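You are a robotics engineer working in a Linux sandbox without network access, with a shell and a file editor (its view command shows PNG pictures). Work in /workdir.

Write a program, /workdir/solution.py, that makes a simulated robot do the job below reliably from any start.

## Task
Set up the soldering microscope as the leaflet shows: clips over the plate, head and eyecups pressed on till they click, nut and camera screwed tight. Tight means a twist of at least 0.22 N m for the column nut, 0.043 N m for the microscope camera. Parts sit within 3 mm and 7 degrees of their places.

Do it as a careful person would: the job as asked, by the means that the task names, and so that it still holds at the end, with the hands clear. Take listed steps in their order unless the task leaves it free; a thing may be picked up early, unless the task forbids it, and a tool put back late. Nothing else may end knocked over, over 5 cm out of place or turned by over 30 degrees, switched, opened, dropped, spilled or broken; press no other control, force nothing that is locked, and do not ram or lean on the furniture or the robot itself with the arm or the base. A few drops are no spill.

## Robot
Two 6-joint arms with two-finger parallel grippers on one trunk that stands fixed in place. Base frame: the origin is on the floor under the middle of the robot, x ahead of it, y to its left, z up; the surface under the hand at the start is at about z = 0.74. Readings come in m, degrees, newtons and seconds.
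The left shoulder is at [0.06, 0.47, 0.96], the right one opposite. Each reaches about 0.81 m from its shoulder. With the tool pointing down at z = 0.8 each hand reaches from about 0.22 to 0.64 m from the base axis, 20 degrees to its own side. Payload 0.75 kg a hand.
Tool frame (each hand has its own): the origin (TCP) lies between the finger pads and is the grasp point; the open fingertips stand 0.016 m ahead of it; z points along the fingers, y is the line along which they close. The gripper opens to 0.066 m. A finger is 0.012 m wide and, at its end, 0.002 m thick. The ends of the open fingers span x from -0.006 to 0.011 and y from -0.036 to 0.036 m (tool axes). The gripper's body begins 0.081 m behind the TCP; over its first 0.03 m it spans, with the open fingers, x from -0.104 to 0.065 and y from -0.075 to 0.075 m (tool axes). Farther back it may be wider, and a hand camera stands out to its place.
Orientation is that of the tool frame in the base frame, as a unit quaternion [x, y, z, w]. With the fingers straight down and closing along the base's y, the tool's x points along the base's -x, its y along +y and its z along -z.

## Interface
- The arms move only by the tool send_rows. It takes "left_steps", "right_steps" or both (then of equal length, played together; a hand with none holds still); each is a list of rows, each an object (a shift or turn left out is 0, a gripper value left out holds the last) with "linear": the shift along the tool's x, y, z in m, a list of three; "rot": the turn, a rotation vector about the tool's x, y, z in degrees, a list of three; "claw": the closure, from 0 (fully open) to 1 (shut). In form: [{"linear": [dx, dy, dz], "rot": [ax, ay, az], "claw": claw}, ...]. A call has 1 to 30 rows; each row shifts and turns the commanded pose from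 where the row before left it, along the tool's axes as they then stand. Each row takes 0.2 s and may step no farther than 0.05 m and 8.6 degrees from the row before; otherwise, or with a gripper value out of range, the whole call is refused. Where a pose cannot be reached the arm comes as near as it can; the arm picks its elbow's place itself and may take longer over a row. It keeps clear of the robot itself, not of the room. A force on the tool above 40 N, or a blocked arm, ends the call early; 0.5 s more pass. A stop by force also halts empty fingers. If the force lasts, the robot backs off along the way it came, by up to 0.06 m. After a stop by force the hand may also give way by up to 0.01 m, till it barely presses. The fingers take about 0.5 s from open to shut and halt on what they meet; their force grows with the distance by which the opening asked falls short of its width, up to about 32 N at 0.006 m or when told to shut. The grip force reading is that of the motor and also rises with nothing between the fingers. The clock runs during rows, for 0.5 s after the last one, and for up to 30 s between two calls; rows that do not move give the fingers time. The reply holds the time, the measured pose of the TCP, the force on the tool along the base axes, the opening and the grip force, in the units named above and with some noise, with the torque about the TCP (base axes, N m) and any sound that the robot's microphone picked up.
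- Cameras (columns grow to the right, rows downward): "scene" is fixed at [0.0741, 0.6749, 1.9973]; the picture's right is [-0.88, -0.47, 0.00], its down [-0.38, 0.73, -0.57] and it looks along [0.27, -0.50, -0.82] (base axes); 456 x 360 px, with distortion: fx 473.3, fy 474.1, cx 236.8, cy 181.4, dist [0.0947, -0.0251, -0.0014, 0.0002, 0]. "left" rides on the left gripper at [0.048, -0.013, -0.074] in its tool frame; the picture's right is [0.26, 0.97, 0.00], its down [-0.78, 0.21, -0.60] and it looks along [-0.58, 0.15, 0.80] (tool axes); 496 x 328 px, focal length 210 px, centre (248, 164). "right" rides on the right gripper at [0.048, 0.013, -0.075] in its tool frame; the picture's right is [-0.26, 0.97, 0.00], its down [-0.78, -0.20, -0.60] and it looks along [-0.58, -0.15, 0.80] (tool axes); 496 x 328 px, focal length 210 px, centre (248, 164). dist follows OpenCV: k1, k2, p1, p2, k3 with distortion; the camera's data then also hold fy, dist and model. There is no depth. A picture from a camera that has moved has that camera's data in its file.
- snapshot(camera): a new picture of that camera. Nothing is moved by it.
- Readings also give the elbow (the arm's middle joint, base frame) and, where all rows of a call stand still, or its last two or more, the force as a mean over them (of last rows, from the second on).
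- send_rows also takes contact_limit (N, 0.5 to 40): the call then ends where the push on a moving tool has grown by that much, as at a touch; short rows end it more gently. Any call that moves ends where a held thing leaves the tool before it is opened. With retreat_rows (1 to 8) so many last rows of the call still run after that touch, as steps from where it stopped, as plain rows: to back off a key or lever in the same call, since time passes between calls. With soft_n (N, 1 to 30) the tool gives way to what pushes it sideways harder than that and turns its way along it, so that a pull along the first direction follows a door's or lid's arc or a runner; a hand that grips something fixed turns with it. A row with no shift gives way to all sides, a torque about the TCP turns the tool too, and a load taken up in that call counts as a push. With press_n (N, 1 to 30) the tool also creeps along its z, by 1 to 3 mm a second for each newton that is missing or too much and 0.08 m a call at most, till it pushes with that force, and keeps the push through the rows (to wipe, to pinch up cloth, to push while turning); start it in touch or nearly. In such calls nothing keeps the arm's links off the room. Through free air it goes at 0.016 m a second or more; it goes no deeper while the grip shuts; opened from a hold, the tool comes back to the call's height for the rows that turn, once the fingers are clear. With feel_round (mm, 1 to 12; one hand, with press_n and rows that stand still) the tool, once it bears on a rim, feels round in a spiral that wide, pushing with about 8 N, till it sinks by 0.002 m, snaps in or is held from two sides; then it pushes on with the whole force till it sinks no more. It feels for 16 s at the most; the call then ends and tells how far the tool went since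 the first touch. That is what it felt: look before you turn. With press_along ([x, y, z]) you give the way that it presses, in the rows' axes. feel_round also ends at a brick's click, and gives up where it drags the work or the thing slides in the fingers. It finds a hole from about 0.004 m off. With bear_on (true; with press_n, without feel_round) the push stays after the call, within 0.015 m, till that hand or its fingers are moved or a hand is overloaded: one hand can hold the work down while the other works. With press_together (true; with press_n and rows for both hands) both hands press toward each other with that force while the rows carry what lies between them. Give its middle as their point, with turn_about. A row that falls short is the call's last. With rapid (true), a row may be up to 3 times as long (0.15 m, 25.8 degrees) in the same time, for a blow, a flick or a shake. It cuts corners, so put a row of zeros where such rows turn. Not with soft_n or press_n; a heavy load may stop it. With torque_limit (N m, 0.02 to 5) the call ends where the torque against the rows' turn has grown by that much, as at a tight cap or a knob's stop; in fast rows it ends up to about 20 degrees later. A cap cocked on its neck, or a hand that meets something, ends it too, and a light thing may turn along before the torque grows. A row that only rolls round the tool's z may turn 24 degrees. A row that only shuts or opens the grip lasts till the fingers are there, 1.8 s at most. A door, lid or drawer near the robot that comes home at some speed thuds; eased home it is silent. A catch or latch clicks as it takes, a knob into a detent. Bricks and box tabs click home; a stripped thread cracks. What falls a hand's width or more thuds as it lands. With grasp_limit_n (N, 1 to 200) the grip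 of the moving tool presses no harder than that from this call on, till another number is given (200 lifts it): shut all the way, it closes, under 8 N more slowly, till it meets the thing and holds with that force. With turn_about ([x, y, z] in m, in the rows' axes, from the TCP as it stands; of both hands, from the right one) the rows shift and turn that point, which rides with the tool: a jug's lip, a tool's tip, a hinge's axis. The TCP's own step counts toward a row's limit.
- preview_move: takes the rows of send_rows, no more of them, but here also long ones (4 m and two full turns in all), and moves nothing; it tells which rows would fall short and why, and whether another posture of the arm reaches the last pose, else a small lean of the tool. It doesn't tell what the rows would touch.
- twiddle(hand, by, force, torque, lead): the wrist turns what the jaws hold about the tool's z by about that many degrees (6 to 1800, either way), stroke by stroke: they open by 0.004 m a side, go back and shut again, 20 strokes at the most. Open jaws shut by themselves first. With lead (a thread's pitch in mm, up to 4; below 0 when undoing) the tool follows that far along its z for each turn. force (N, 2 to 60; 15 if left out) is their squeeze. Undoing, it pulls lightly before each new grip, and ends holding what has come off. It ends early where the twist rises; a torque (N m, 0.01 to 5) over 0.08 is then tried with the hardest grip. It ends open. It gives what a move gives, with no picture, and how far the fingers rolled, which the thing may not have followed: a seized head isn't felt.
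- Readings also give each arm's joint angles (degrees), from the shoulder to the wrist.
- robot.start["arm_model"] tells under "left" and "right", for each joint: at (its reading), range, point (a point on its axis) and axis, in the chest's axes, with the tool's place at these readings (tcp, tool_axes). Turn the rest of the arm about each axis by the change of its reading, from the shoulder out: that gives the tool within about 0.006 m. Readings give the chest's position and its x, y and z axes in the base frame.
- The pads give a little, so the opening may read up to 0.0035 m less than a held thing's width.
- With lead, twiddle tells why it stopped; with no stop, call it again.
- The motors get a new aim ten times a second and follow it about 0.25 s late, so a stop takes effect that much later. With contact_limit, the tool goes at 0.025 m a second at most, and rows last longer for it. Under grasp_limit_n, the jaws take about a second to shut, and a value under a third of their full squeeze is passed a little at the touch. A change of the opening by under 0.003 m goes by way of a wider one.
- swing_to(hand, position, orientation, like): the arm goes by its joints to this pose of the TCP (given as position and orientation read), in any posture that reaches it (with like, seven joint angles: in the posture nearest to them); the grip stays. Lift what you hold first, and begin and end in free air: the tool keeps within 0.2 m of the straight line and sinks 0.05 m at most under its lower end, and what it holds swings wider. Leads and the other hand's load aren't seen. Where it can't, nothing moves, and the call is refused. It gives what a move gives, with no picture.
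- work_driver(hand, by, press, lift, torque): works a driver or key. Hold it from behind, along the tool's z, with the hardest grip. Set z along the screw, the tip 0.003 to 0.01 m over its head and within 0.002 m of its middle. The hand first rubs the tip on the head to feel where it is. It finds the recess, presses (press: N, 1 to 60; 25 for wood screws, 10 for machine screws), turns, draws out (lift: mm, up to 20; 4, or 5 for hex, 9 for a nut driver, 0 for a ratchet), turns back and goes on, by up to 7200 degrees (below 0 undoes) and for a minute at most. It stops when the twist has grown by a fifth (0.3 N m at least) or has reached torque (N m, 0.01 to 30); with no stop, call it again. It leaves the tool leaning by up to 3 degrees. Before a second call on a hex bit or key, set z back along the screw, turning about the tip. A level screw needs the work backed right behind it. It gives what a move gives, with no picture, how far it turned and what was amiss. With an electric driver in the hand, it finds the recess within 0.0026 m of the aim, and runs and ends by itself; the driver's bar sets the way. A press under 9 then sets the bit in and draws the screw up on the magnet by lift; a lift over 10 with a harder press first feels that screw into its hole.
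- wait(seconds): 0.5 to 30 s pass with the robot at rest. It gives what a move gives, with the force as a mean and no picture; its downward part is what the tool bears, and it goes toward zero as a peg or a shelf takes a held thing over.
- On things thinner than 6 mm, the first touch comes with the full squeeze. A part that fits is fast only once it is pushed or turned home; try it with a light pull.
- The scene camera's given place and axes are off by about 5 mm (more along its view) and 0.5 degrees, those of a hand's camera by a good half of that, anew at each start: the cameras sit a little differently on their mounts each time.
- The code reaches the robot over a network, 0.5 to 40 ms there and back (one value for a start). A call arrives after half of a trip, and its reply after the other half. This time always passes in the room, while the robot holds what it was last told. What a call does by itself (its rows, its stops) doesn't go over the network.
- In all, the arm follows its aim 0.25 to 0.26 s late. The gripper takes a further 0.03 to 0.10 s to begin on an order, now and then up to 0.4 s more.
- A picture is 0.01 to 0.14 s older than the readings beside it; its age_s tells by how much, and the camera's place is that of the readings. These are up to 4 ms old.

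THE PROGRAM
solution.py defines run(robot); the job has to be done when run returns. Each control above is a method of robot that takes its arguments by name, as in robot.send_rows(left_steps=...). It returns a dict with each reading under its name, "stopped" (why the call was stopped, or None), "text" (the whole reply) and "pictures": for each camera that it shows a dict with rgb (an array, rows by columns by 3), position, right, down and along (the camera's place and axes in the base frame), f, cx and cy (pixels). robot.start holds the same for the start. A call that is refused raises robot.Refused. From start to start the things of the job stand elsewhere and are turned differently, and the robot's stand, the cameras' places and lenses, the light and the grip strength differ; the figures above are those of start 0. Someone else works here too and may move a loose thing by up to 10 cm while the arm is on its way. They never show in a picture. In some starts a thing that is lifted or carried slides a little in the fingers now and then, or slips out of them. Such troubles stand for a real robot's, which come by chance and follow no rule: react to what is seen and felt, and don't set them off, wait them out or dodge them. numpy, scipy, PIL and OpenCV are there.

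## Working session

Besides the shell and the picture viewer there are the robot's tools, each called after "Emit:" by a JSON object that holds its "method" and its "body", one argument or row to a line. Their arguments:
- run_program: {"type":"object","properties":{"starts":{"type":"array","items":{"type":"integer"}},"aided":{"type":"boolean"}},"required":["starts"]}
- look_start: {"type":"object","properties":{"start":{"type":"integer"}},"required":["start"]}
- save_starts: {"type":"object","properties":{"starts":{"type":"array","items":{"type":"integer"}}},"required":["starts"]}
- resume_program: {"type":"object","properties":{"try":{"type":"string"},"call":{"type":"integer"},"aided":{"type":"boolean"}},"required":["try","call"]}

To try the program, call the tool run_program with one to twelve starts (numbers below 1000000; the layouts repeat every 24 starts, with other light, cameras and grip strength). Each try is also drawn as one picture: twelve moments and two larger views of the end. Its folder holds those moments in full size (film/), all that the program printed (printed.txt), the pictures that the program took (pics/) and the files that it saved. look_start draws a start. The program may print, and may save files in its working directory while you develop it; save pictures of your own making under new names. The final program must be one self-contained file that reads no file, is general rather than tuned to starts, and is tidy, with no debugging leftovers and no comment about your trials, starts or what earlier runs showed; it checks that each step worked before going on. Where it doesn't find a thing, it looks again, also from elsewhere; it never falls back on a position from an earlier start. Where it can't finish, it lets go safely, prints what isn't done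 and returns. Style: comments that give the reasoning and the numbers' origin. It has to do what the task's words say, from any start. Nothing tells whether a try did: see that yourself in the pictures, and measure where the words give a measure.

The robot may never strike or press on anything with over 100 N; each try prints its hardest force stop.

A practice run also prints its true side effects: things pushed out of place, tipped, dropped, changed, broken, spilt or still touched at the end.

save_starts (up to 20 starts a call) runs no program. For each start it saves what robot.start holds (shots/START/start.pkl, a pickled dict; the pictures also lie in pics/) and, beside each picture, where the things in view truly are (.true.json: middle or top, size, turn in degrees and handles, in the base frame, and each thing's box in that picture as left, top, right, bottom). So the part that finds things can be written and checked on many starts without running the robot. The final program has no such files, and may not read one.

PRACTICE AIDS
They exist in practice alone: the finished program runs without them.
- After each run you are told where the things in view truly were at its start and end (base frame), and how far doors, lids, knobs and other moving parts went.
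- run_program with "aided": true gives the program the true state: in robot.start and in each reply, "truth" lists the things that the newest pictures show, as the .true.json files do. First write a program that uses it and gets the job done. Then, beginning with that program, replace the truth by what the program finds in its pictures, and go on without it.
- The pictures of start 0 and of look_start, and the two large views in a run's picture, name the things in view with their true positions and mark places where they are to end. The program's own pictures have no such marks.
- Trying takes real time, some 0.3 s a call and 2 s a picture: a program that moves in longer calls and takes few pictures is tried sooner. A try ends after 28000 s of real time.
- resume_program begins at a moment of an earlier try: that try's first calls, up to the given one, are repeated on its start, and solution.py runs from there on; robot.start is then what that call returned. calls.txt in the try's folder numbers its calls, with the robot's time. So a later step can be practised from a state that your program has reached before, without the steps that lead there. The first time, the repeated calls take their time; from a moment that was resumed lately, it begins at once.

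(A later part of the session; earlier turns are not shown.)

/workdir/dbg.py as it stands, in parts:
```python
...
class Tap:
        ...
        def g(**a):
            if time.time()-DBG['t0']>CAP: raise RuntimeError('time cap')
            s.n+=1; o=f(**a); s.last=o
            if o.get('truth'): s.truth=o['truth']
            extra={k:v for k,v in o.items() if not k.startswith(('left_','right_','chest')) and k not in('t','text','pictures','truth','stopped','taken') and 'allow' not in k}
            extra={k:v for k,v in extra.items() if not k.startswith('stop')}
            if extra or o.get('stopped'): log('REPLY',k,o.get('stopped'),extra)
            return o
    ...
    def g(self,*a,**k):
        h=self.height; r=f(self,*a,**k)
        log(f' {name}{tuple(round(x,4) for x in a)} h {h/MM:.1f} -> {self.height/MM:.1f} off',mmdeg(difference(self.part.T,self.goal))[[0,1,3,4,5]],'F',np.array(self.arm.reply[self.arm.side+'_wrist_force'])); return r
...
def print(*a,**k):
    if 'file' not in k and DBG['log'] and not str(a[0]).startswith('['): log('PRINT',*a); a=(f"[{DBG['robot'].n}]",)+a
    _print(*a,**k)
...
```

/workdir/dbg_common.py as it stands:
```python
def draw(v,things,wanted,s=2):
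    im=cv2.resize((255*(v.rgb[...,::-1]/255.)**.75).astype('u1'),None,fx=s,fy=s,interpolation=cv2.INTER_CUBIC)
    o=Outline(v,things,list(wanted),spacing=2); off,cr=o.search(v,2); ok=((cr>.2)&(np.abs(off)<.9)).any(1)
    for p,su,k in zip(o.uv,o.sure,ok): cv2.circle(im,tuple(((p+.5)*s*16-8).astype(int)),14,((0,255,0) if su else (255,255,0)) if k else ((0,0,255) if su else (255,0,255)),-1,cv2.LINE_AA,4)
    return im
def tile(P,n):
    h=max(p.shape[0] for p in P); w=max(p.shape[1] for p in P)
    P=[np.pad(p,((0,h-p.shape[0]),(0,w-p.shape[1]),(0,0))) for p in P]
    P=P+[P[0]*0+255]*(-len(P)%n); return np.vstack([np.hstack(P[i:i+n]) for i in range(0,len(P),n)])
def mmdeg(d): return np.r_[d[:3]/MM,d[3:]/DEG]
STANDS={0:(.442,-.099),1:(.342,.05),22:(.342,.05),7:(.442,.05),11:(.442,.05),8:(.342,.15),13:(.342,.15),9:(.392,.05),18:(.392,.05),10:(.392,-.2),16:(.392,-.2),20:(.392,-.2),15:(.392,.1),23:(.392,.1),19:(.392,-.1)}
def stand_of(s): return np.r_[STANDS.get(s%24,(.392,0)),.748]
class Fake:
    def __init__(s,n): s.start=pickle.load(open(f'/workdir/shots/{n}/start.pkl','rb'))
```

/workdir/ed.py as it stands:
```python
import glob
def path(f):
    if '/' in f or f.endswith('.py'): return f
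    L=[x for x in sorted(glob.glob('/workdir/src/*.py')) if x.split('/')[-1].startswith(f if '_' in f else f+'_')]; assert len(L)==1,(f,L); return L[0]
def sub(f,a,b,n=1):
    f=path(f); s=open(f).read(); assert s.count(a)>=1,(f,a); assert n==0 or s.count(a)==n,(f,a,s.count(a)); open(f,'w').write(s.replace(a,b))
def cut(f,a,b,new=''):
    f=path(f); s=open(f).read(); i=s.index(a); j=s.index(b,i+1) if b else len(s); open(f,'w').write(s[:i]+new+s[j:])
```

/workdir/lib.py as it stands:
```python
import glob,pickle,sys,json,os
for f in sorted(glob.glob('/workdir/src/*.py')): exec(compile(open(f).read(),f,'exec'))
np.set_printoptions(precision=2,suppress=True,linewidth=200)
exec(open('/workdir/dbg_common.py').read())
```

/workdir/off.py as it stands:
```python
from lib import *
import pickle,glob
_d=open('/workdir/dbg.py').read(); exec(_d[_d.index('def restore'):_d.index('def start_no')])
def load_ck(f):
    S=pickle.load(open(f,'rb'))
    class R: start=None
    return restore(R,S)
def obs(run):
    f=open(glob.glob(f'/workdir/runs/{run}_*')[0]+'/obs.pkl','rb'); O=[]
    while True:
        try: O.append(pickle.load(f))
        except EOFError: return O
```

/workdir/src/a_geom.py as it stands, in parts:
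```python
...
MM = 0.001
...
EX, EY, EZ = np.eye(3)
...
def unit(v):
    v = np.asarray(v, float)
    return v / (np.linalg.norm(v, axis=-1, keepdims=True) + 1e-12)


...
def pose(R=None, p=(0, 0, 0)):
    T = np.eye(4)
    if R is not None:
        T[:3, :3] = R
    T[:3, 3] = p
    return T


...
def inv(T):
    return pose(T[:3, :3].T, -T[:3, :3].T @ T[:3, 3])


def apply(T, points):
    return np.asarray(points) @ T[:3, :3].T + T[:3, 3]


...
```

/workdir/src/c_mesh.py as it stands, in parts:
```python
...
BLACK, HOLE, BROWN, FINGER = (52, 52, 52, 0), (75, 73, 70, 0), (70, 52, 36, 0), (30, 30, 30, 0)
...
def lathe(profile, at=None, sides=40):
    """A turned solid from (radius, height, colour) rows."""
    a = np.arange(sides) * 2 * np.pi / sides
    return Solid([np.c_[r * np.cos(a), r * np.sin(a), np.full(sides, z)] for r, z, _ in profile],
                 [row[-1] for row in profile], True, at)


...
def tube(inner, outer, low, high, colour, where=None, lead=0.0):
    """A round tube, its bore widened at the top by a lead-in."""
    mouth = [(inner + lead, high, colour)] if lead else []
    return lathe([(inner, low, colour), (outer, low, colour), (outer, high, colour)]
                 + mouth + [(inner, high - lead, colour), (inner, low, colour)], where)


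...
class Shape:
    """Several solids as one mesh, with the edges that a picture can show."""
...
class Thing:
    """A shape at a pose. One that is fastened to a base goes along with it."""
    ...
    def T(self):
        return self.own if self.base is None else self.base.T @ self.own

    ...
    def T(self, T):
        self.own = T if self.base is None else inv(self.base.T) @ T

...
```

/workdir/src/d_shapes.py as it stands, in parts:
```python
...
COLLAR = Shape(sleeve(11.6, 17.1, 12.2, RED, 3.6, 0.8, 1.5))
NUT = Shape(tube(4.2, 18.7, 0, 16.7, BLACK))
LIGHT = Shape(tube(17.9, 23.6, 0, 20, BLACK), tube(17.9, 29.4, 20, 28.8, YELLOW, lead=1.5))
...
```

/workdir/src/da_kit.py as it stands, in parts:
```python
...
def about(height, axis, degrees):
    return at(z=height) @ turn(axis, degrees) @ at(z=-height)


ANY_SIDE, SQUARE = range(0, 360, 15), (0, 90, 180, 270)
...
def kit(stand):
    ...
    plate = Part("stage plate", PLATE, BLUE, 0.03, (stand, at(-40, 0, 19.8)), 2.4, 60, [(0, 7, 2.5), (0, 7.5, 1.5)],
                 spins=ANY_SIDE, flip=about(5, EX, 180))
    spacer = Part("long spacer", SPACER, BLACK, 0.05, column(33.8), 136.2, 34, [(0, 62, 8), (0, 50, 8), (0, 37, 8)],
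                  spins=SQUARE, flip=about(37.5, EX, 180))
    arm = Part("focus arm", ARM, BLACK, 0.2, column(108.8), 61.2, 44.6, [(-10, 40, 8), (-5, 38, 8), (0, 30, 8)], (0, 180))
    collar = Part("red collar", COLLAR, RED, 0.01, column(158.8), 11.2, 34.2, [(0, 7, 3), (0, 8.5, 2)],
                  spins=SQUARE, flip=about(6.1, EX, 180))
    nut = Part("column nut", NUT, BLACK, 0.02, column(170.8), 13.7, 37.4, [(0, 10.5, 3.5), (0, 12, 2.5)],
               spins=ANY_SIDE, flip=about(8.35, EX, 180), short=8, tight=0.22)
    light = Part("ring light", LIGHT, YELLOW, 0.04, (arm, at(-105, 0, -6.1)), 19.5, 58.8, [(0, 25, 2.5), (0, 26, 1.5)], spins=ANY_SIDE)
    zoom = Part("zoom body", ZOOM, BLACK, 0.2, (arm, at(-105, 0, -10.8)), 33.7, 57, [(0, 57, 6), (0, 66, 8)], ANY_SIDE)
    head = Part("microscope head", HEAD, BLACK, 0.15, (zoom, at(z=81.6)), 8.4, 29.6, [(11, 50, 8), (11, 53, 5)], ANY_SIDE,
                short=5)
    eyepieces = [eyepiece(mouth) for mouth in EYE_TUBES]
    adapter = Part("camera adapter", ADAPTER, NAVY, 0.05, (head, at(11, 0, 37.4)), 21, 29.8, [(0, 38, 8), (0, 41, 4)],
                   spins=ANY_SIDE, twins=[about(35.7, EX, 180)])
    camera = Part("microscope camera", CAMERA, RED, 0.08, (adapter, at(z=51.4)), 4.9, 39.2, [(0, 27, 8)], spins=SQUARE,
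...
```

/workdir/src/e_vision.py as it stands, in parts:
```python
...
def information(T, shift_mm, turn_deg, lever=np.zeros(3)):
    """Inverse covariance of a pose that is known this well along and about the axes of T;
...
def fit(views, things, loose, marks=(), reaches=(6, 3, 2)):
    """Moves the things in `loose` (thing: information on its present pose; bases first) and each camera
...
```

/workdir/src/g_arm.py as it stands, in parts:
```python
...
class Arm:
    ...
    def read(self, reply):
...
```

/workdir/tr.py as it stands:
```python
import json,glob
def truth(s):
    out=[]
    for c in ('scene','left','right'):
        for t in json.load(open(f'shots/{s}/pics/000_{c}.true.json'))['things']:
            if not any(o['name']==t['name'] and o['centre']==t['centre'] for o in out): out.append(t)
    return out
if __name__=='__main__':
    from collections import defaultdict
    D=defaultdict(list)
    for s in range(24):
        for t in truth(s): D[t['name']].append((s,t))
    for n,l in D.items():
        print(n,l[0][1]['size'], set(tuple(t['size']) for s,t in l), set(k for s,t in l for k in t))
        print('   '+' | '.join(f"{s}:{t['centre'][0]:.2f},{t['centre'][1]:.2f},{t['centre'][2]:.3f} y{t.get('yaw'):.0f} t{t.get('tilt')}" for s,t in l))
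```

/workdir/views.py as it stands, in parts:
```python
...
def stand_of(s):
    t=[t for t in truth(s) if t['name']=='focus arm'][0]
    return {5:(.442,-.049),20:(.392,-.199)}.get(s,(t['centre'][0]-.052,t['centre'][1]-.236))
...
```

View /workdir/v/a.jpg

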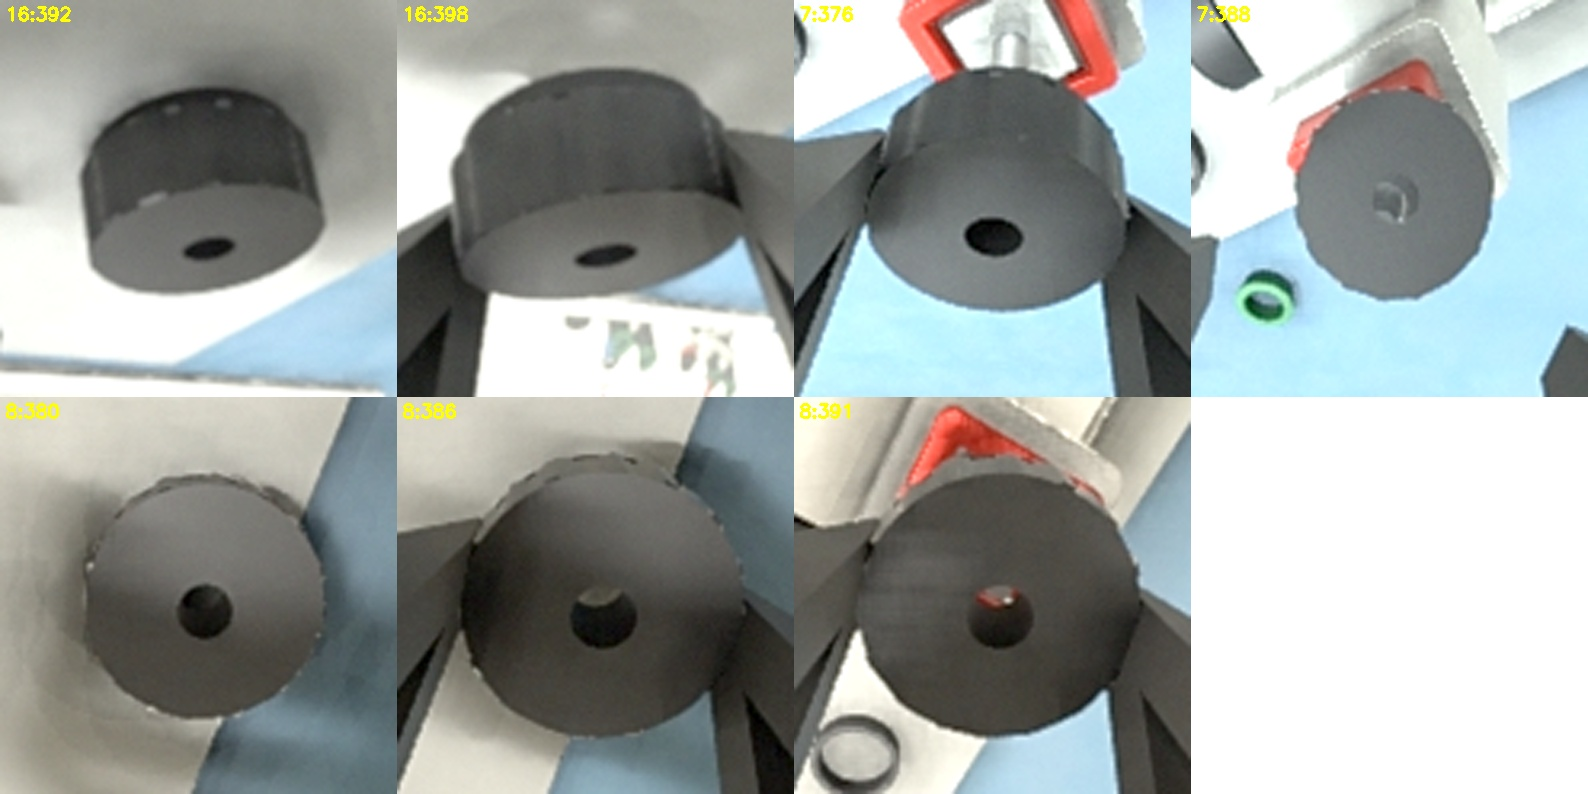

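```bash
cd /workdir && cat > t27.py <<'E'
import sys
from off import *
src=open('vo.py').read()
import collections
R=collections.defaultdict(list)
for run in sys.argv[1:] or ('047_start16','047_start7','047_start8','047_start2'):
    sys.argv=['x',run]; g={'__name__':'x'}; exec(src,g); K=g['K']; s=int(run.split('start')[1])
    for o in g['O']:
        v,held=g['setup'](o)
        for k in o['loose']+([o['held']] if held else []):
            p=K[k]; T=[x for x in o['truth'] if x['name']==p.name]
            if not T or p.mounted: continue
            c=apply(inv(o['board']),p.middle)+stand_of(s)+[0,.001,0]; e=min(T,key=lambda x:np.linalg.norm(x['centre']-c))
            d=(e['centre']-c)/MM; ray=o['board'][:3,:3].T@unit(p.middle-v.T[:3,3])
            R[p.name,k==o['held']].append((d@ray,np.linalg.norm(d-(d@ray)*ray),s,o['n']))
    size={x['name']:x['size'] for o in g['O'] for x in o['truth']}
for k in sorted(R):
    a=np.array(R[k]); print(f"{k[0]:20s} held {k[1]:d} n {len(a):3d} along med {np.median(a[:,0]):5.1f} q10 {np.quantile(a[:,0],.1):5.1f} q90 {np.quantile(a[:,0],.9):5.1f} across med {np.median(a[:,1]):4.1f} q90 {np.quantile(a[:,1],.9):4.1f}",np.array(size.get(k[0],0))*1000)
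E
python t27.py
```

```text
camera adapter       held 0 n   3 along med  -1.3 q10  -1.4 q90  -1.3 across med  0.9 q90  1.9 [30. 30. 56.]
camera adapter       held 1 n   4 along med  -0.6 q10  -0.9 q90  -0.4 across med  1.5 q90  1.9 [30. 30. 56.]
column nut           held 0 n  23 along med  -0.1 q10  -2.4 q90   0.7 across med  0.5 q90  1.0 [38. 38. 17.]
column nut           held 1 n  62 along med  -5.6 q10  -6.6 q90  -1.4 across med  0.7 q90  1.3 [38. 38. 17.]
eyecup               held 0 n   6 along med  -0.7 q10  -1.3 q90  -0.5 across med  0.6 q90  1.0 [36. 34. 16.]
eyecup               held 1 n  11 along med  -1.1 q10  -2.1 q90   0.2 across med  0.9 q90  1.6 [36. 34. 16.]
eyepiece             held 0 n   8 along med  -1.1 q10  -1.7 q90   0.5 across med  1.2 q90  1.3 [30. 30. 50.]
eyepiece             held 1 n  10 along med   0.0 q10  -0.3 q90  27.9 across med  1.3 q90  5.3 [30. 30. 50.]
focus arm            held 0 n  14 along med   0.4 q10  -3.1 q90   0.8 across med  0.4 q90 63.5 [ 70. 160.  50.]
focus arm            held 1 n  16 along med   0.4 q10  -0.1 q90   1.0 across med  0.6 q90  0.7 [ 70. 160.  50.]
long spacer          held 0 n  15 along med   0.2 q10  -1.0 q90   0.9 across med  0.6 q90  1.0 [34. 34. 75.]
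long spacer          held 1 n  20 along med  -0.2 q10  -0.8 q90   0.6 across med  0.6 q90  0.8 [34. 34. 75.]
microscope camera    held 0 n   3 along med   0.4 q10  -0.0 q90   0.7 across med  0.5 q90  1.2 [40. 40. 42.]
microscope camera    held 1 n   4 along med   1.3 q10   1.2 q90   1.9 across med  1.5 q90  1.9 [40. 40. 42.]
microscope head      held 0 n   6 along med  -0.1 q10  -0.2 q90   0.9 across med  1.0 q90  1.4 [94. 71. 72.]
microscope head      held 1 n  10 along med  -0.4 q10  -0.9 q90   0.3 across med  0.9 q90  1.2 [94. 71. 72.]
red collar           held 0 n  12 along med   1.1 q10   0.1 q90   3.2 across med  0.3 q90  1.1 [34. 34. 12.]
red collar           held 1 n  16 along med   0.4 q10  -0.4 q90   1.4 across med  0.5 q90  1.0 [34. 34. 12.]
ring light           held 0 n   3 along med   1.0 q10   1.0 q90   4.6 across med  1.3 q90  3.3 [59. 59. 29.]
ring light           held 1 n   4 along med  -0.1 q10  -0.6 q90   0.5 across med  1.9 q90  2.5 [59. 59. 29.]
stage clip           held 0 n  62 along med  -0.5 q10  -1.5 q90   1.1 across med  0.6 q90  2.1 [13. 48. 32.]
stage clip           held 1 n  81 along med  -0.5 q10  -1.7 q90   0.8 across med  0.7 q90  2.4 [13. 48. 32.]
stage plate          held 0 n  14 along med   0.7 q10  -0.1 q90   2.2 across med  0.3 q90  0.6 [60. 60. 10.]
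stage plate          held 1 n  16 along med  -0.1 q10  -0.8 q90   0.6 across med  0.5 q90  0.9 [60. 60. 10.]
zoom body            held 0 n   3 along med   0.1 q10  -0.4 q90   0.2 across med  1.2 q90  1.2 [56. 69. 90.]
zoom body            held 1 n   5 along med   0.5 q10  -0.2 q90   0.8 across med  0.8 q90  1.5 [56. 69. 90.]
```

```bash
cd /workdir && grep -n "^def tube" -A12 src/c_mesh.py; grep -n "^def rod" -A8 src/c_mesh.py; cat > t28.py <<'E'
import sys
from off import *
src=open('vo.py').read()
S=[]
for run in ('047_start16','047_start7','047_start8','047_start2'):
    sys.argv=['x',run]; g={'__name__':'x'}; exec(src,g); K=g['K']; s=int(run.split('start')[1])
    L=[o for o in g['O'] if o['held']==6]
    for o in L[:2]+L[4::7]+[o for o in g['O'] if 6 in o['loose'] and not o['parts'][6][2]][:2]: S.append((g,o,s))
print(len(S))
def test(shape,show=False):
    E=[]
    for g,o,s in S:
        v,held=g['setup'](o); p=g['K'][6]; v.near=v.near[:1]; v.info=None
        e=[x for x in o['truth'] if x['name']==p.name][0]
        c=apply(o['board'],np.array(e['centre'])-stand_of(s)-[0,.001,0])
        t=Thing(shape,pose(p.T[:3,:3],c-p.T[:3,:3]@shape.middle))
        f=fit([v],[x for x in g['sc'].things if x is not p]+[t],{t:information(t.T,10,4,t.T[:3,:3]@shape.middle)},(),(6,4,3,2,2))
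        d=(apply(t.T,shape.middle)-c)/MM; ray=unit(c-v.T[:3,3]); E.append((d@ray,np.linalg.norm(d-(d@ray)*ray),f[t][0],held is not None))
    E=np.array(E)
    if show: print(E[:,0].round(1))
    return f"along held {np.median(E[E[:,3]>0,0]):.1f} sd {E[E[:,3]>0,0].std():.1f} free {np.median(E[E[:,3]==0,0]):.1f} across {E[:,1].mean():.2f} share {E[:,2].mean():.3f}"
for r in (17.4,17.7,18,18.3,18.7):
    for h in (16,16.7):
        print(r,h,test(Shape(tube(4.2,r,0,h,BLACK)),r==18))
E
python t28.py
```

```text
69:def tube(inner, outer, low, high, colour, where=None, lead=0.0):
70-    """A round tube, its bore widened at the top by a lead-in."""
71-    mouth = [(inner + lead, high, colour)] if lead else []
72-    return lathe([(inner, low, colour), (outer, low, colour), (outer, high, colour)]
73-                 + mouth + [(inner, high - lead, colour), (inner, low, colour)], where)
74-
75-
76-def sleeve(inner, outer, high, colour, corner, bevel, lead, where=None):
77-    """A square tube with rounded outer edges and a lead-in at both ends."""
78-    rows = [(inner + lead, 0.1, 0), (outer - bevel, corner - bevel, 0), (outer, corner, bevel),
79-            (outer, corner, high - bevel), (outer - bevel, corner - bevel, high), (inner + lead, 0.1, high),
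80-            (inner, 0.1, high - lead), (inner, 0.1, lead), (inner + lead, 0.1, 0)]
81-    return prism([(half, half, c, z, colour) for half, c, z in rows], where)
63:def rod(radius, low, high, colour, where=None, bevel=0.0, sides=40):
64-    top = [(radius - bevel, high, colour)] if bevel else []
65-    return lathe([(0, low, colour), (radius, low, colour), (radius, high - bevel, colour)]
66-                 + top + [(0, high, colour)], where, sides)
67-
68-
69-def tube(inner, outer, low, high, colour, where=None, lead=0.0):
70-    """A round tube, its bore widened at the top by a lead-in."""
71-    mouth = [(inner + lead, high, colour)] if lead else []
24
17.4 16 along held -0.1 sd 2.5 free -6.2 across 0.72 share 0.646
17.4 16.7 along held 1.5 sd 3.0 free -5.2 across 0.72 share 0.617
17.7 16 along held 0.9 sd 2.2 free -4.7 across 0.78 share 0.657
17.7 16.7 along held 2.5 sd 2.8 free -5.7 across 0.73 share 0.643
[ 2.   3.7  2.9  2.6  2.9 -1.8  0.7  1.7  0.8 -3.3  0.5  0.9 -1.7 -3.1 -5.3 -5.4  2.2  2.1  1.6  1.   2.   1.  -5.3 -4. ]
18 16 along held 1.8 sd 2.0 free -2.9 across 0.80 share 0.676
[ 4.1  4.8  4.8  4.6  4.8 -3.9 -2.9  3.1  1.3 -2.9 -5.8 -5.  -1.2 -2.7 -5.  -5.   3.8  4.3  3.7  3.1  3.2  2.1 -4.4 -3.4]
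18 16.7 along held 3.4 sd 2.5 free -4.7 across 0.61 share 0.654
18.3 16 along held 2.8 sd 1.8 free -2.9 across 0.78 share 0.691
18.3 16.7 along held 4.5 sd 2.3 free -2.8 across 0.64 share 0.675
18.7 16 along held 4.1 sd 1.5 free -0.8 across 0.79 share 0.703
18.7 16.7 along held 5.8 sd 2.0 free -0.3 across 0.69 share 0.698
```

```bash
cd /workdir && python - <<'E'
s=open('t28.py').read(); s=s[:s.index('for r in (17.4')]
s+='''
print([ (s,o['n'],o['held']==6) for g,o,s in S])
for hole in (4.2,4.6):
  for r,R,h,c in ((18,18.7,16,2),(18,18.7,16.7,2),(18.2,18.9,16,2),(18,18,15.5,2),(18.3,18.3,15.5,2),(18.7,18.7,15.5,2),(18,18.7,15.5,2),(18,19,16,2)):
    sh=Shape(lathe([(hole,0,BLACK),(r,0,BLACK),(R,c,BLACK),(R,h-c,BLACK),(r,h,BLACK),(hole,h,BLACK),(hole,0,BLACK)]))
    print(hole,r,R,h,c,test(sh,True))
'''
open('t29.py','w').write(s)
E
python t29.py
```

```text
24
[(16, 398, True), (16, 401, True), (16, 413, True), (16, 440, True), (16, 467, True), (16, 390, False), (16, 392, False), (7, 373, True), (7, 376, True), (7, 400, True), (7, 364, False), (7, 366, False), (8, 386, True), (8, 389, True), (8, 378, False), (8, 380, False), (2, 439, True), (2, 442, True), (2, 452, True), (2, 475, True), (2, 533, True), (2, 558, True), (2, 431, False), (2, 433, False)]
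[ 1.9  2.8  2.7  2.3  2.6  1.6  1.8  1.6  0.8 -1.8 -0.2  0.2 -0.9 -2.2 -3.6 -2.8  1.7  2.4  1.4  0.7  1.4  0.6  0.6  0.7]
4.2 18 18.7 16 2 along held 1.5 sd 1.5 free 0.4 across 0.89 share 0.715
[ 4.1  4.8  4.7  4.5  4.8  1.8  0.5  3.   0.4 -1.4  0.4 -3.5 -0.5 -1.8 -3.2 -2.4  3.8  4.3  3.6  2.9  3.4  1.6 -2.9 -1.4]
4.2 18 18.7 16.7 2 along held 3.5 sd 2.2 free -1.9 across 0.71 share 0.679
[ 2.3  3.2  3.3  2.8  3.1  2.7  2.6  2.4  2.  -0.8  1.2  1.2 -0.  -1.3 -2.3 -1.6  2.4  2.9  2.3  1.3  2.5  1.5  1.7  1.6]
4.2 18.2 18.9 16 2 along held 2.3 sd 1.4 free 1.4 across 0.91 share 0.732
[-0.6  2.3  0.8  0.2  1.1 -1.7 -1.4  0.6  0.3 -3.4 -1.  -0.2 -2.  -3.5 -5.5 -5.6  0.6  0.8  0.2 -0.4  0.8  0.  -1.6 -4.6]
4.2 18 18 15.5 2 along held 0.2 sd 1.5 free -1.6 across 0.82 share 0.692
[ 0.2  3.   3.3  0.8  1.2  0.4 -0.1  1.8  1.5 -1.9  0.8  1.2 -0.7 -2.1 -3.6 -3.9  1.6  2.   1.1  0.5  2.   1.1 -0.  -0.4]
4.2 18.3 18.3 15.5 2 along held 1.1 sd 1.5 free -0.1 across 0.88 share 0.706
[ 1.2  4.1  2.4  1.9  2.2  2.7  1.7  3.4  3.5  0.1  2.4 -1.5  1.2 -0.2 -1.1 -1.6  2.5  3.1  2.2  1.6  3.5  2.2  2.3  1.4]
4.2 18.7 18.7 15.5 2 along held 2.2 sd 1.2 free 1.5 across 0.89 share 0.729
[-0.3  2.   1.2  0.3  0.9  1.   0.7  0.5  0.1 -2.1 -0.9 -0.8 -1.3 -2.5 -4.5 -3.   0.5  1.   0.1 -0.5  0.7 -0.1 -0.5 -0.2]
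4.2 18 18.7 15.5 2 along held 0.2 sd 1.1 free -0.7 across 0.92 share 0.731
[ 2.   2.9  2.9  2.4  2.8  2.8  2.7  1.7  1.7 -0.4  0.8  0.7 -0.4 -1.4 -2.  -2.   2.   2.5  1.7  0.9  2.2  1.   1.5  1.4]
4.2 18 19 16 2 along held 1.9 sd 1.3 free 1.1 across 0.91 share 0.727
[ 1.9  2.9  2.9  2.5  2.8  1.2  1.7  1.6  0.3 -1.7 -0.2  0.1 -0.8 -2.3 -3.  -2.6  1.5  2.1  1.3  0.6  0.4  0.7  0.6  0.7]
4.6 18 18.7 16 2 along held 1.4 sd 1.5 free 0.4 across 0.89 share 0.684
[ 4.2  5.1  5.   4.7  5.   1.7  1.6  3.   0.4 -1.4  1.2 -3.5 -0.4 -1.8 -2.4 -2.2  3.9  3.9  3.7  3.   0.4  1.9 -2.6 -1.2]
4.6 18 18.7 16.7 2 along held 3.4 sd 2.3 free -1.7 across 0.75 share 0.664
[ 2.3  3.4  3.3  3.   3.2  2.6  2.6  2.4  1.8 -0.7  1.1  1.1  0.1 -1.4 -2.  -1.5  2.3  2.8  2.2  1.4  2.2  1.6  1.7  1.6]
4.6 18.2 18.9 16 2 along held 2.3 sd 1.4 free 1.4 across 0.91 share 0.701
[-0.6  3.1  0.8  0.2  1.2 -1.7 -1.4  0.6 -0.6 -3.4 -0.8 -0.2 -1.9 -3.5 -4.9 -5.6  0.5  0.8  0.1 -0.4  0.7 -1.1 -1.4 -4.5]
4.6 18 18 15.5 2 along held 0.2 sd 1.6 free -1.5 across 0.83 share 0.658
[ 0.3  3.5  1.5  0.9  1.3 -0.1 -0.1  1.8  1.2 -1.8  1.   1.3 -0.6 -2.  -2.9 -3.9  1.6  1.9  1.3  0.5  1.9  0.2 -0.  -0.4]
4.6 18.3 18.3 15.5 2 along held 1.2 sd 1.4 free -0.1 across 0.86 share 0.690
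[ 1.2  4.3  2.4  1.8  2.2  2.7  1.8  3.4  3.5  0.2  2.1 -1.5  1.2 -0.3 -0.1 -1.7  2.5  3.1  2.2  1.5  3.5  2.3  2.3  1.4]
4.6 18.7 18.7 15.5 2 along held 2.3 sd 1.2 free 1.6 across 0.88 share 0.713
[-0.2  2.5  1.4  0.6  1.1  0.9  0.8  0.5 -0.1 -2.  -1.  -0.8 -1.1 -2.5 -3.3 -2.9  0.3  0.9  0.1 -0.6  0.2  0.1 -0.5 -0.2]
4.6 18 18.7 15.5 2 along held 0.2 sd 1.2 free -0.6 across 0.91 share 0.704
[ 1.9  4.   3.   2.7  3.   2.8  2.7  1.8  1.2 -0.4  0.7  0.6 -0.2 -1.3 -1.3 -2.   2.   2.6  1.8  1.   1.9  1.1  1.5  1.5]
4.6 18 19 16 2 along held 1.9 sd 1.4 free 1.1 across 0.91 share 0.706
```

```bash
cd /workdir && python - <<'E'
s=open('t28.py').read(); s=s[:s.index('for r in (17.4')]
s=s.replace("t=Thing(shape,pose(p.T[:3,:3],c-p.T[:3,:3]@shape.middle))","Rm=p.T[:3,:3] if p.T[2,2]>0 else (p.T@p.flip)[:3,:3]; shape.middle=np.array([0,0,8.35*MM]); t=Thing(shape,pose(Rm,c-Rm@shape.middle))")
s=s.replace("held is not None))","held is not None,d[2]))").replace("share {E[:,2].mean():.3f}","share {E[:,2].mean():.3f} dz {E[:,4].mean():.2f}")
s+='''
hole=4.1
for z0,z1 in ((0,15.5),(.6,16.1),(1.2,16.7),(1.7,16.7),(2.2,16.7),(1.2,16.2)):
  for r,R,c in ((18,18.7,2),(18.2,18.8,1.5),(18.4,18.8,1.5)):
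    sh=Shape(lathe([(hole,z0,BLACK),(r,z0,BLACK),(R,z0+c,BLACK),(R,z1-c,BLACK),(r,z1,BLACK),(hole,z1,BLACK),(hole,z0,BLACK)]))
    print(z0,z1,r,R,c,test(sh))
'''
open('t29.py','w').write(s)
E
python t29.py; python - <<'E'
import sys; sys.path.insert(0,'/workdir')
from tr import *
for s in range(24):
    try:
        t=truth(s); t=t if isinstance(t,list) else list(t.values())
        print(s,[(x['centre'],x['tilt'],x['size']) for x in t if x['name']=='column nut'])
    except Exception as e: print(s,e)
E
```

```text
24
0 15.5 18 18.7 2 along held -0.0 sd 1.3 free -1.1 across 1.28 share 0.731 dz 1.61
0 15.5 18.2 18.8 1.5 along held 0.7 sd 1.2 free -0.1 across 1.28 share 0.735 dz 1.26
0 15.5 18.4 18.8 1.5 along held 1.1 sd 1.2 free 0.6 across 1.30 share 0.730 dz 0.98
0.6 16.1 18 18.7 2 along held 0.3 sd 1.1 free -0.6 across 0.93 share 0.737 dz 0.99
0.6 16.1 18.2 18.8 1.5 along held 0.9 sd 1.1 free 0.3 across 0.94 share 0.733 dz 0.60
0.6 16.1 18.4 18.8 1.5 along held 1.4 sd 1.2 free 1.0 across 0.97 share 0.731 dz 0.37
1.2 16.7 18 18.7 2 along held 0.7 sd 1.1 free -0.2 across 0.65 share 0.733 dz 0.38
1.2 16.7 18.2 18.8 1.5 along held 1.3 sd 1.0 free 0.7 across 0.69 share 0.734 dz 0.06
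1.2 16.7 18.4 18.8 1.5 along held 1.8 sd 1.1 free 1.5 across 0.72 share 0.734 dz -0.21
1.7 16.7 18 18.7 2 along held -0.3 sd 0.8 free -0.9 across 0.59 share 0.750 dz 0.76
1.7 16.7 18.2 18.8 1.5 along held 0.1 sd 0.8 free 0.1 across 0.63 share 0.749 dz 0.49
1.7 16.7 18.4 18.8 1.5 along held 0.5 sd 0.9 free 0.8 across 0.65 share 0.753 dz 0.19
2.2 16.7 18 18.7 2 along held -1.1 sd 0.8 free -1.7 across 0.56 share 0.751 dz 1.10
2.2 16.7 18.2 18.8 1.5 along held -0.7 sd 0.9 free -0.7 across 0.62 share 0.750 dz 0.87
2.2 16.7 18.4 18.8 1.5 along held -0.1 sd 1.0 free -0.1 across 0.64 share 0.756 dz 0.53
1.2 16.2 18 18.7 2 along held -0.6 sd 0.9 free -1.3 across 0.79 share 0.748 dz 1.26
1.2 16.2 18.2 18.8 1.5 along held -0.1 sd 0.9 free -0.3 across 0.80 share 0.752 dz 0.86
1.2 16.2 18.4 18.8 1.5 along held 0.2 sd 0.9 free 0.4 across 0.84 share 0.752 dz 0.69
0 [([0.471, 0.387, 0.748], 0, [0.038, 0.038, 0.017])]
1 [([0.329, 0.468, 0.748], 0, [0.038, 0.038, 0.017])]
2 [([0.586, 0.072, 0.748], 0, [0.038, 0.038, 0.017])]
3 [([0.427, 0.151, 0.756], 0, [0.038, 0.038, 0.017])]
4 [([0.468, 0.419, 0.748], 0, [0.038, 0.038, 0.017])]
5 [([0.474, 0.31, 0.756], 0, [0.038, 0.038, 0.017])]
6 [([0.526, 0.355, 0.756], 0, [0.038, 0.038, 0.017])]
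7 [([0.483, 0.384, 0.756], 0, [0.038, 0.038, 0.017])]
8 [([0.259, 0.518, 0.756], 0, [0.038, 0.038, 0.017])]
9 [([0.493, 0.41, 0.756], 0, [0.038, 0.038, 0.017])]
10 [([0.488, 0.149, 0.756], 0, [0.038, 0.038, 0.017])]
11 [([0.389, 0.478, 0.748], 0, [0.038, 0.038, 0.017])]
12 [([0.499, 0.366, 0.756], 0, [0.038, 0.038, 0.017])]
13 [([0.358, 0.588, 0.748], 0, [0.038, 0.038, 0.017])]
14 [([0.513, 0.138, 0.756], 0, [0.038, 0.038, 0.017])]
15 [([0.492, 0.436, 0.756], 0, [0.038, 0.038, 0.017])]
16 [([0.438, 0.111, 0.756], 0, [0.038, 0.038, 0.017])]
17 [([0.381, 0.459, 0.748], 0, [0.038, 0.038, 0.017])]
18 []
19 [([0.29, 0.205, 0.756], 0, [0.038, 0.038, 0.017])]
20 []
21 [([0.492, 0.336, 0.756], 0, [0.038, 0.038, 0.017])]
22 [([0.343, 0.2, 0.756], 0, [0.038, 0.038, 0.017])]
23 [([0.501, 0.547, 0.748], 0, [0.038, 0.038, 0.017])]
```

```bash
cd /workdir && python - <<'E'
from ed import *
sub('d_sh','NUT = Shape(tube(4.2, 18.7, 0, 16.7, BLACK))','''NUT = Shape(tube(4.1, 9, 0, 2, BLACK), lathe([(4.1, 1.7, BLACK), (18.3, 1.7, BLACK), (18.8, 3.2, BLACK), (18.8, 15.2, BLACK),
                                                (18.3, 16.7, BLACK), (4.1, 16.7, BLACK), (4.1, 1.7, BLACK)]))''')
sub('da_kit','spins=ANY_SIDE, flip=about(8.35, EX, 180), short=8, tight=0.22)','spins=ANY_SIDE, short=8, tight=0.22)')
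E
cat src/i_find.py
```

```text
# ---------------------------------------------------------------- finding the parts

PALETTE = np.array([WHITE, BLACK, RED, YELLOW, GREEN, BLUE, NAVY, STEEL], float)


def tint(rgb):
    """A colour as its hue (three shares of its brightness) and the logarithm of that brightness."""
    lifted = np.asarray(rgb, np.float32)[..., :3] + 14          # keeps the hue of dark pixels calm
    level = lifted.mean(-1, keepdims=True)
    return np.concatenate([lifted / level, np.log(level)], -1)


def likeness(seen, wanted, darker, lighter, hue):
    """0 to 1: whether a tint can be the wanted one, in shade or in full light."""
    hue = hue + 0.22 * np.linalg.norm(wanted[..., :3] - 1, axis=-1)
    level = seen[..., 3] - wanted[..., 3]
    off = np.maximum(np.maximum(-level - darker, level - lighter), 0) / 0.13
    return np.exp(-0.5 * (((seen[..., :3] - wanted[..., :3]) ** 2).sum(-1) / hue ** 2 + off ** 2))


def palette_table():
    """How well each colour, in steps of 4, matches each of the palette; sides get as little as a fifth of the light."""
    seen = tint(np.indices((64,) * 3).reshape(3, -1).T * 4 + 2)
    dimmest = [0.6, 0.1, 0.25, 0.35, 0.2, 0.35, 0.2, 0.3]
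    return np.stack([np.max([likeness(seen, tint(colour * light), 0.15, 0.15, 0.07) for light in np.geomspace(low, 1.25, 6)], 0)
                     for colour, low in zip(PALETTE, dimmest)], -1)


MATCHES = palette_table()


def evidence(view, scene):
    """For each pixel: how much it speaks for (up to 1) or against (to -1) an unknown thing of each
    colour of the palette, and the depth of the known thing behind it (0 where it tells nothing)."""
    width, height = view.size
    uv = grid(np.arange(0, height, 2), np.arange(0, width, 2))[:, ::-1] + 0.5
    placed = view.placed(scene.things)
    depth, colour, which = cast(view, placed, uv)
    plain = np.isin(which, [k for k, (thing, _) in enumerate(placed) if thing in (scene.table, scene.board, scene.stand)])
    gain = np.median(lookup(view.rgb, uv)[plain] / colour[plain, :3], 0) if plain.sum() > 300 else np.ones(3)
    rgb = np.clip(view.rgb / gain, 0, 255).astype(np.uint8)

    def full(values):
        return cv2.resize(values.astype(np.float32).reshape((height + 1) // 2, (width + 1) // 2, -1), (width, height),
                          interpolation=cv2.INTER_NEAREST)

    seen, expected = tint(rgb), tint(full(colour[:, :3]))
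    match = MATCHES[(rgb >> 2) @ np.array([4096, 64, 1])]
    usual = likeness(seen, expected, 0.55, 0.2, 0.045)[..., None]
    votes = match * (1 - usual) - usual * (1 - match)
    # Steel, and white in the shade, are as grey as the board; they show by streaks where the board is smooth.
    level = cv2.cvtColor(rgb, cv2.COLOR_RGB2GRAY)
    streaks = cv2.absdiff(level, cv2.medianBlur(level, 11)) / (level + np.float32(14))
    smooth = usual[..., 0] * np.exp(-0.5 * (cv2.GaussianBlur(streaks, (0, 0), 0.8) / 0.06) ** 2)
    mirrored = np.maximum(match[..., -1], 0.85 * (1 - match[..., 1:5].max(-1)))         # steel also mirrors the blue table
    votes[..., -1] = mirrored * (1 - smooth) - smooth
    votes[..., 0] = match[..., 0] * (1 - smooth) - smooth * (1 - 0.6 * match[..., 0])
    # Along the known things' own edges a pixel's doubt in their places would pass for something new.
    busy = cv2.morphologyEx(expected, cv2.MORPH_GRADIENT, np.ones((5, 5))).max(-1) > 0.1
    return votes, np.where(busy, 0, full(np.where(plain, depth, 0)))


class Volume:
    """For each 4 mm cell over the bench and each colour: whether the pictures agree that it is there."""

    STEP = 4 * MM

    def __init__(self, scene, views):
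        self.scene, self.corner = scene, scene.board.T @ shift(WORK_X[0], WORK_Y[0], -6 * MM)
        self.size = (np.array([np.ptp(WORK_X), np.ptp(WORK_Y), 0.1]) / self.STEP).astype(int)
        cells = np.indices(self.size, np.float32).reshape(3, -1) * np.float32(self.STEP)
        votes, weights = np.zeros((cells.shape[1], len(PALETTE)), np.float32), np.zeros(cells.shape[1], np.float32)
        for view in views:
            said, depth = evidence(view, scene)
            M = (inv(view.T) @ self.corner).astype(np.float32)
            x, y, z = M[:3, :3] @ cells + M[:3, 3:]
            scale = np.float32(view.f) / np.maximum(z, 0.02)
            u, v = x * scale + np.float32(view.centre[0] + 0.5), y * scale + np.float32(view.centre[1] + 0.5)
            cell = np.flatnonzero((z > 0.04) & (z < 0.6) & (u >= 0) & (u < view.size[0]) & (v >= 0) & (v < view.size[1]))
            pixel = v[cell].astype(int) * view.size[0] + u[cell].astype(int)
            open_to = z[cell] < depth.ravel()[pixel]
            cell, pixel = cell[open_to], pixel[open_to]
            weight = np.minimum(0.28 / z[cell], 1.3) ** 2
            votes[cell] += said.reshape(-1, len(PALETTE))[pixel] * weight[:, None]
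            weights[cell] += weight
        votes /= weights[:, None] + 0.8
        if scene.leaflet is not None:           # its prop stands behind it
            behind, aside, _ = apply(inv(scene.leaflet.T) @ self.corner, cells.T).T
            votes[(behind > -8 * MM) & (np.abs(aside) < 0.225)] = -0.3
        self.votes = np.ascontiguousarray(votes.T).reshape(-1, *self.size)
        # Steel shows thinner than it is, while ghosts are thick; so it counts by how it stands out from what is round it.
        self.votes[-1] -= 0.5 * cv2.GaussianBlur(self.votes[-1], (0, 0), 2.5) * (weights / (weights + 0.8)).reshape(self.size)

    def scores(self, T, points, colours):
        """The mean vote for coloured points at each of many poses."""
        where = carry(inv(self.corner) @ T, points) / self.STEP
        total = sum(map_coordinates(self.votes[k], np.moveaxis(where[:, colours == k], -1, 0), order=1).sum(1)
                    for k in set(colours))
        return total / len(points)

    def clear(self, thing):
        """Takes away the votes that a newly found thing accounts for."""
        middle = apply(inv(self.corner), thing.middle) / self.STEP
        reach = thing.shape.radius / self.STEP + 2
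        cells = grid(*[np.arange(max(0, int(m - reach)), min(n, int(m + reach) + 1)) for m, n in zip(middle, self.size)])
        inside = cells[thing.shape.distance(apply(inv(thing.T) @ self.corner, cells * self.STEP)) < 4 * MM].astype(int)
        self.votes[(slice(None), *inside.T)] = -0.3

    def peaks(self, colours, count, height=0.1):
        """The places where the votes for some colours are thickest, 30 mm apart at least."""
        strength = np.maximum(self.votes[colours, :, :, :int(height / self.STEP)].max(0) - 0.1, 0) ** 2
        plan, found = cv2.GaussianBlur(strength.sum(2), (0, 0), 1.5), []
        least = max(0.04 * plan.max(), 0.004)
        while len(found) < count and plan.max() > least:
            i, j = np.unravel_index(plan.argmax(), plan.shape)
            found.append(np.array([i, j, strength[max(i - 2, 0):i + 3, max(j - 2, 0):j + 3].sum((0, 1)).argmax()]))
            cv2.circle(plan, (int(j), int(i)), int(30 * MM / self.STEP), 0, -1)
        return apply(self.corner, np.reshape(found, (-1, 3)) * self.STEP)

    def guesses(self, shape, key, rng):
        """The likeliest distinct poses of a shape, whose colour `key` stands out most, best first."""
        points, colours = speckles(shape, 160)
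        key = (PALETTE == key).all(1).argmax()
        n, seeds = 9000 if np.abs(shape.middle[:2]).max() > MM else 3000, []
        for peak in self.peaks([key], 12, 2 * shape.radius + 8 * MM):
            # Random poses that put a point of that colour there: upright, lying, upside down or leaning.
            lean = rng.choice([0, 90, 180], n, p=[0.35, 0.55, 0.1]) + rng.normal(size=n) * rng.choice([2, 22], n, p=[0.65, 0.35])
            spin = np.where(rng.random(n) < 0.7, rng.choice([90, 270], n), rng.uniform(0, 360, n))     # mostly on a flank
            R = Rotation.from_euler("ZYZ", np.c_[rng.uniform(0, 360, n), lean, spin], degrees=True).as_matrix()
            place = peak + rng.normal(size=(n, 3)) * 3 * MM - np.einsum("nij,nj->ni", R, rng.choice(points[colours == key], n))
            place[:, 2] = self.scene.ground(place + R @ shape.middle) - (R[:, 2] @ points.T).min(1)
            T = poses(R, place)
            seeds += list(T[distinct(T, self.scores(T, points[::3], colours[::3]), shape, 3)])
        if not seeds:
            return []
        T = np.array(seeds)
        best = self.scores(T, points, colours)
        for size in np.geomspace(1, 0.15, 8):
            step = rng.normal(size=(len(T) * 30, 6)) * size * np.repeat([3 * MM, 9 * DEG], 3)
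            nudge = poses(Rotation.from_rotvec(step[:, 3:]).as_matrix(), step[:, :3])
            tried = T.repeat(30, 0) @ pose(None, shape.middle) @ nudge @ pose(None, -shape.middle)
            scores = self.scores(tried, points, colours).reshape(len(T), 30)
            better = scores.max(1) > best
            T[better] = tried[scores.argmax(1) + 30 * np.arange(len(T))][better]
            best = np.maximum(best, scores.max(1))
        return [T[k] for k in distinct(T, best, shape, 10) if best[k] > 0.5 * best.max()]


def speckles(shape, count):
    """Points on a shape with the numbers of their colours in the palette."""
    points, faces = shape.surface(count)
    return points, np.linalg.norm(tint(shape.colours[faces])[:, None] - tint(PALETTE), axis=2).argmin(1)


def distinct(T, scores, shape, count):
    """The best of many poses that differ in place, in their axis or in the lie of what sticks out."""
    tips = carry(T, np.array([[0, 0, 0], [0, 0, 2 * shape.middle[2]], shape.middle * [3, 3, 1]]))
    scores, chosen = scores.copy(), []
    while len(chosen) < count and scores.max() > -np.inf:
        chosen.append(scores.argmax())
        apart = np.linalg.norm(tips - tips[chosen[-1]], axis=2).max(1)
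        scores[(apart < 0.5 * shape.radius) & (T[:, :3, 2] @ T[chosen[-1], :3, 2] > 0.7)] = -np.inf
    return chosen


def best_views(views, thing, count):
    """The views that show a thing largest, clear of the fingers."""
    points, worth = apply(thing.T, thing.shape.surface(12)[0]), []
    for view in views:
        local = apply(inv(view.T), points)
        uv = view.pixels(local)
        free = view.inside(uv) & (local[:, 2] > 0.03)
        if free.any():
            free &= cast(view, [(t, t.T) for t in view.near], uv.clip(0, view.size))[2] < 0
        worth.append(free.mean() / np.linalg.norm(local, axis=1).mean())
    return [views[k] for k in np.argsort(worth)[::-1][:count] if worth[k] > 0.6]


def key_direction(zoom, views, others):
    """The zoom body's pose, turned so that its small black key lies where the pictures are dark and should not be."""
    tried = zoom.T @ turns(EZ, range(0, 360, 3))
    points, votes = carry(tried, grid((33, 36, 39), (-2, 2), (37, 41)) * MM).reshape(-1, 3), 0
    for view in best_views(views, zoom, 8):
        local = apply(inv(view.T), points)
        uv = view.pixels(local).clip(0, view.size)
        depth, colour, _ = cast(view, view.placed(others + [Thing(KEYLESS, zoom.T)]), uv)
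        expected = colour[:, :3].mean(1)
        shown = view.inside(uv) & (depth > local[:, 2]) & (expected > 70)
        votes += shown * np.clip((0.42 - lookup(view.rgb, uv).mean(1) / np.maximum(expected, 1)) / 0.15, -1, 1)
    votes = np.reshape(votes + np.zeros(len(points)), (len(tried), -1)).sum(1)
    return tried[votes.argmax()]


def levelled(part, scene):
    """The nearest pose in which a part stands or lies flat on the ground."""
    axis, middle = part.T[:3, 2], part.middle
    T = pose(align(axis, axis * ([0, 0, 1] if abs(axis[2]) > 0.7 else [1, 1, 0])) @ part.T[:3, :3])
    T = moved(T, middle - apply(T, part.shape.middle))
    skin = apply(T, part.shape.vertices)
    return moved(T, (scene.ground(skin) - skin[:, 2]).max() * EZ)


def recognise(part, guesses, volume, views, scene):
    """Puts a part at the best of some guessed poses and their twins, and returns how convincing that is:
    the share of its edges that the pictures show, half its colours' votes, less for not resting on anything."""
    others, points = [t for t in scene.things if t is not part], speckles(part.shape, 700)

    def judged(T, shift_mm=6, turn_deg=15):
        part.T = T
        doubt = information(np.eye(4), shift_mm, turn_deg, part.middle - T[:3, 3])
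        share, count = fit(best_views(views, part, 5), others + [part], {part: doubt}, (), (6, 3, 2))[part]
        skin = apply(part.T, part.shape.vertices)
        afloat = abs((skin[:, 2] - scene.ground(skin)).min())
        colour = volume.scores(part.T[None], *points)[0]
        doubt = np.clip(20 * afloat - 0.05, 0, 0.15) + 0.1 * (part.key is STEEL)            # any streak passes for steel
        return share * count / (count + 25) + 0.5 * colour - doubt, part.T

    results = [(0.0, part.T)]
    for T in guesses:
        results.append(judged(T))
        if results[-1][0] > 0.9:
            break
    score, T = max(results, key=lambda result: result[0])
    if score > 0.35 and len(part.twins):
        twins = T @ part.twins
        results += [judged(twins[k]) for k in np.argsort(-volume.scores(twins, *points))[:5]]
    score, part.T = max(results, key=lambda result: result[0])
    if score > 0.35 and part.shape is ZOOM:
        score, part.T = judged(key_direction(part, views, others))
    if score > 0.35:                            # most parts lie flat, which pictures from afar show poorly
        free, flat = part.T, judged(levelled(part, scene), (4, 4, 0.3), (0.5, 0.5, 10))
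        score, part.T = max([(score, free), flat], key=lambda result: result[0] + 0.06 * (result is flat))
    if part.flip is not None and part.T[2, 2] < 0:
        part.T = part.T @ part.flip
    return score


def identify(wanted, views, scene, rng, bar):
    """Looks for parts in some views; those that convince are put into the scene. Plain colours go first, then
    big parts before small ones, which would fit inside them. Big parts leave ghosts in the votes round them, which
    would drown the small clips; so those, and what was missed, get fresh votes."""
    earlier = [part for part in wanted if part in scene.parts]
    scene.parts = [part for part in scene.parts if part not in wanted]
    wanted = sorted(wanted, key=lambda part: (part not in earlier, part.key in (BLACK, STEEL), -part.shape.areas.sum()))
    for batch in ([part for part in wanted if part.shape is not CLIP], wanted):
        batch = [part for part in batch if part not in scene.parts]
        volume = Volume(scene, views) if batch else None
        for part in batch:
            score = recognise(part, [part.T], volume, views, scene) if part in earlier else 0
            if score < bar:
                score = recognise(part, volume.guesses(part.shape, part.key, rng), volume, views, scene)
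            part.score = score
            if score > bar and all(other.shape.distance(apply(inv(other.T), part.middle[None]))[0] > 0 for other in scene.parts):
                scene.parts.append(part)
                volume.clear(part)


def find_parts(wanted, views, scene, rng, rounds):
    """Finds parts in the views at hand, then checks them, and seeks the rest, in closer ones."""
    for turn_number in range(rounds):
        identify(wanted, views, scene, rng, max(0.7 - 0.04 * turn_number, 0.55))
        missing = [part for part in wanted if part not in scene.parts]
        if turn_number > 0:
            wanted = missing
        if not wanted or turn_number == rounds - 1:
            break
        spots = [part.middle for part in wanted if part not in missing]
        if missing:
            spots += list(Volume(scene, views).peaks(np.arange(len(PALETTE)), 2 + 2 * len(missing)))
        if spots:
            count = int(np.clip(len(spots) * 0.8, 2, 14))
            views = views + tour(scene, plan_survey(scene.arms, scene, np.array(spots), views, count, (0.17, 0.27), rng))
    return not missing
```

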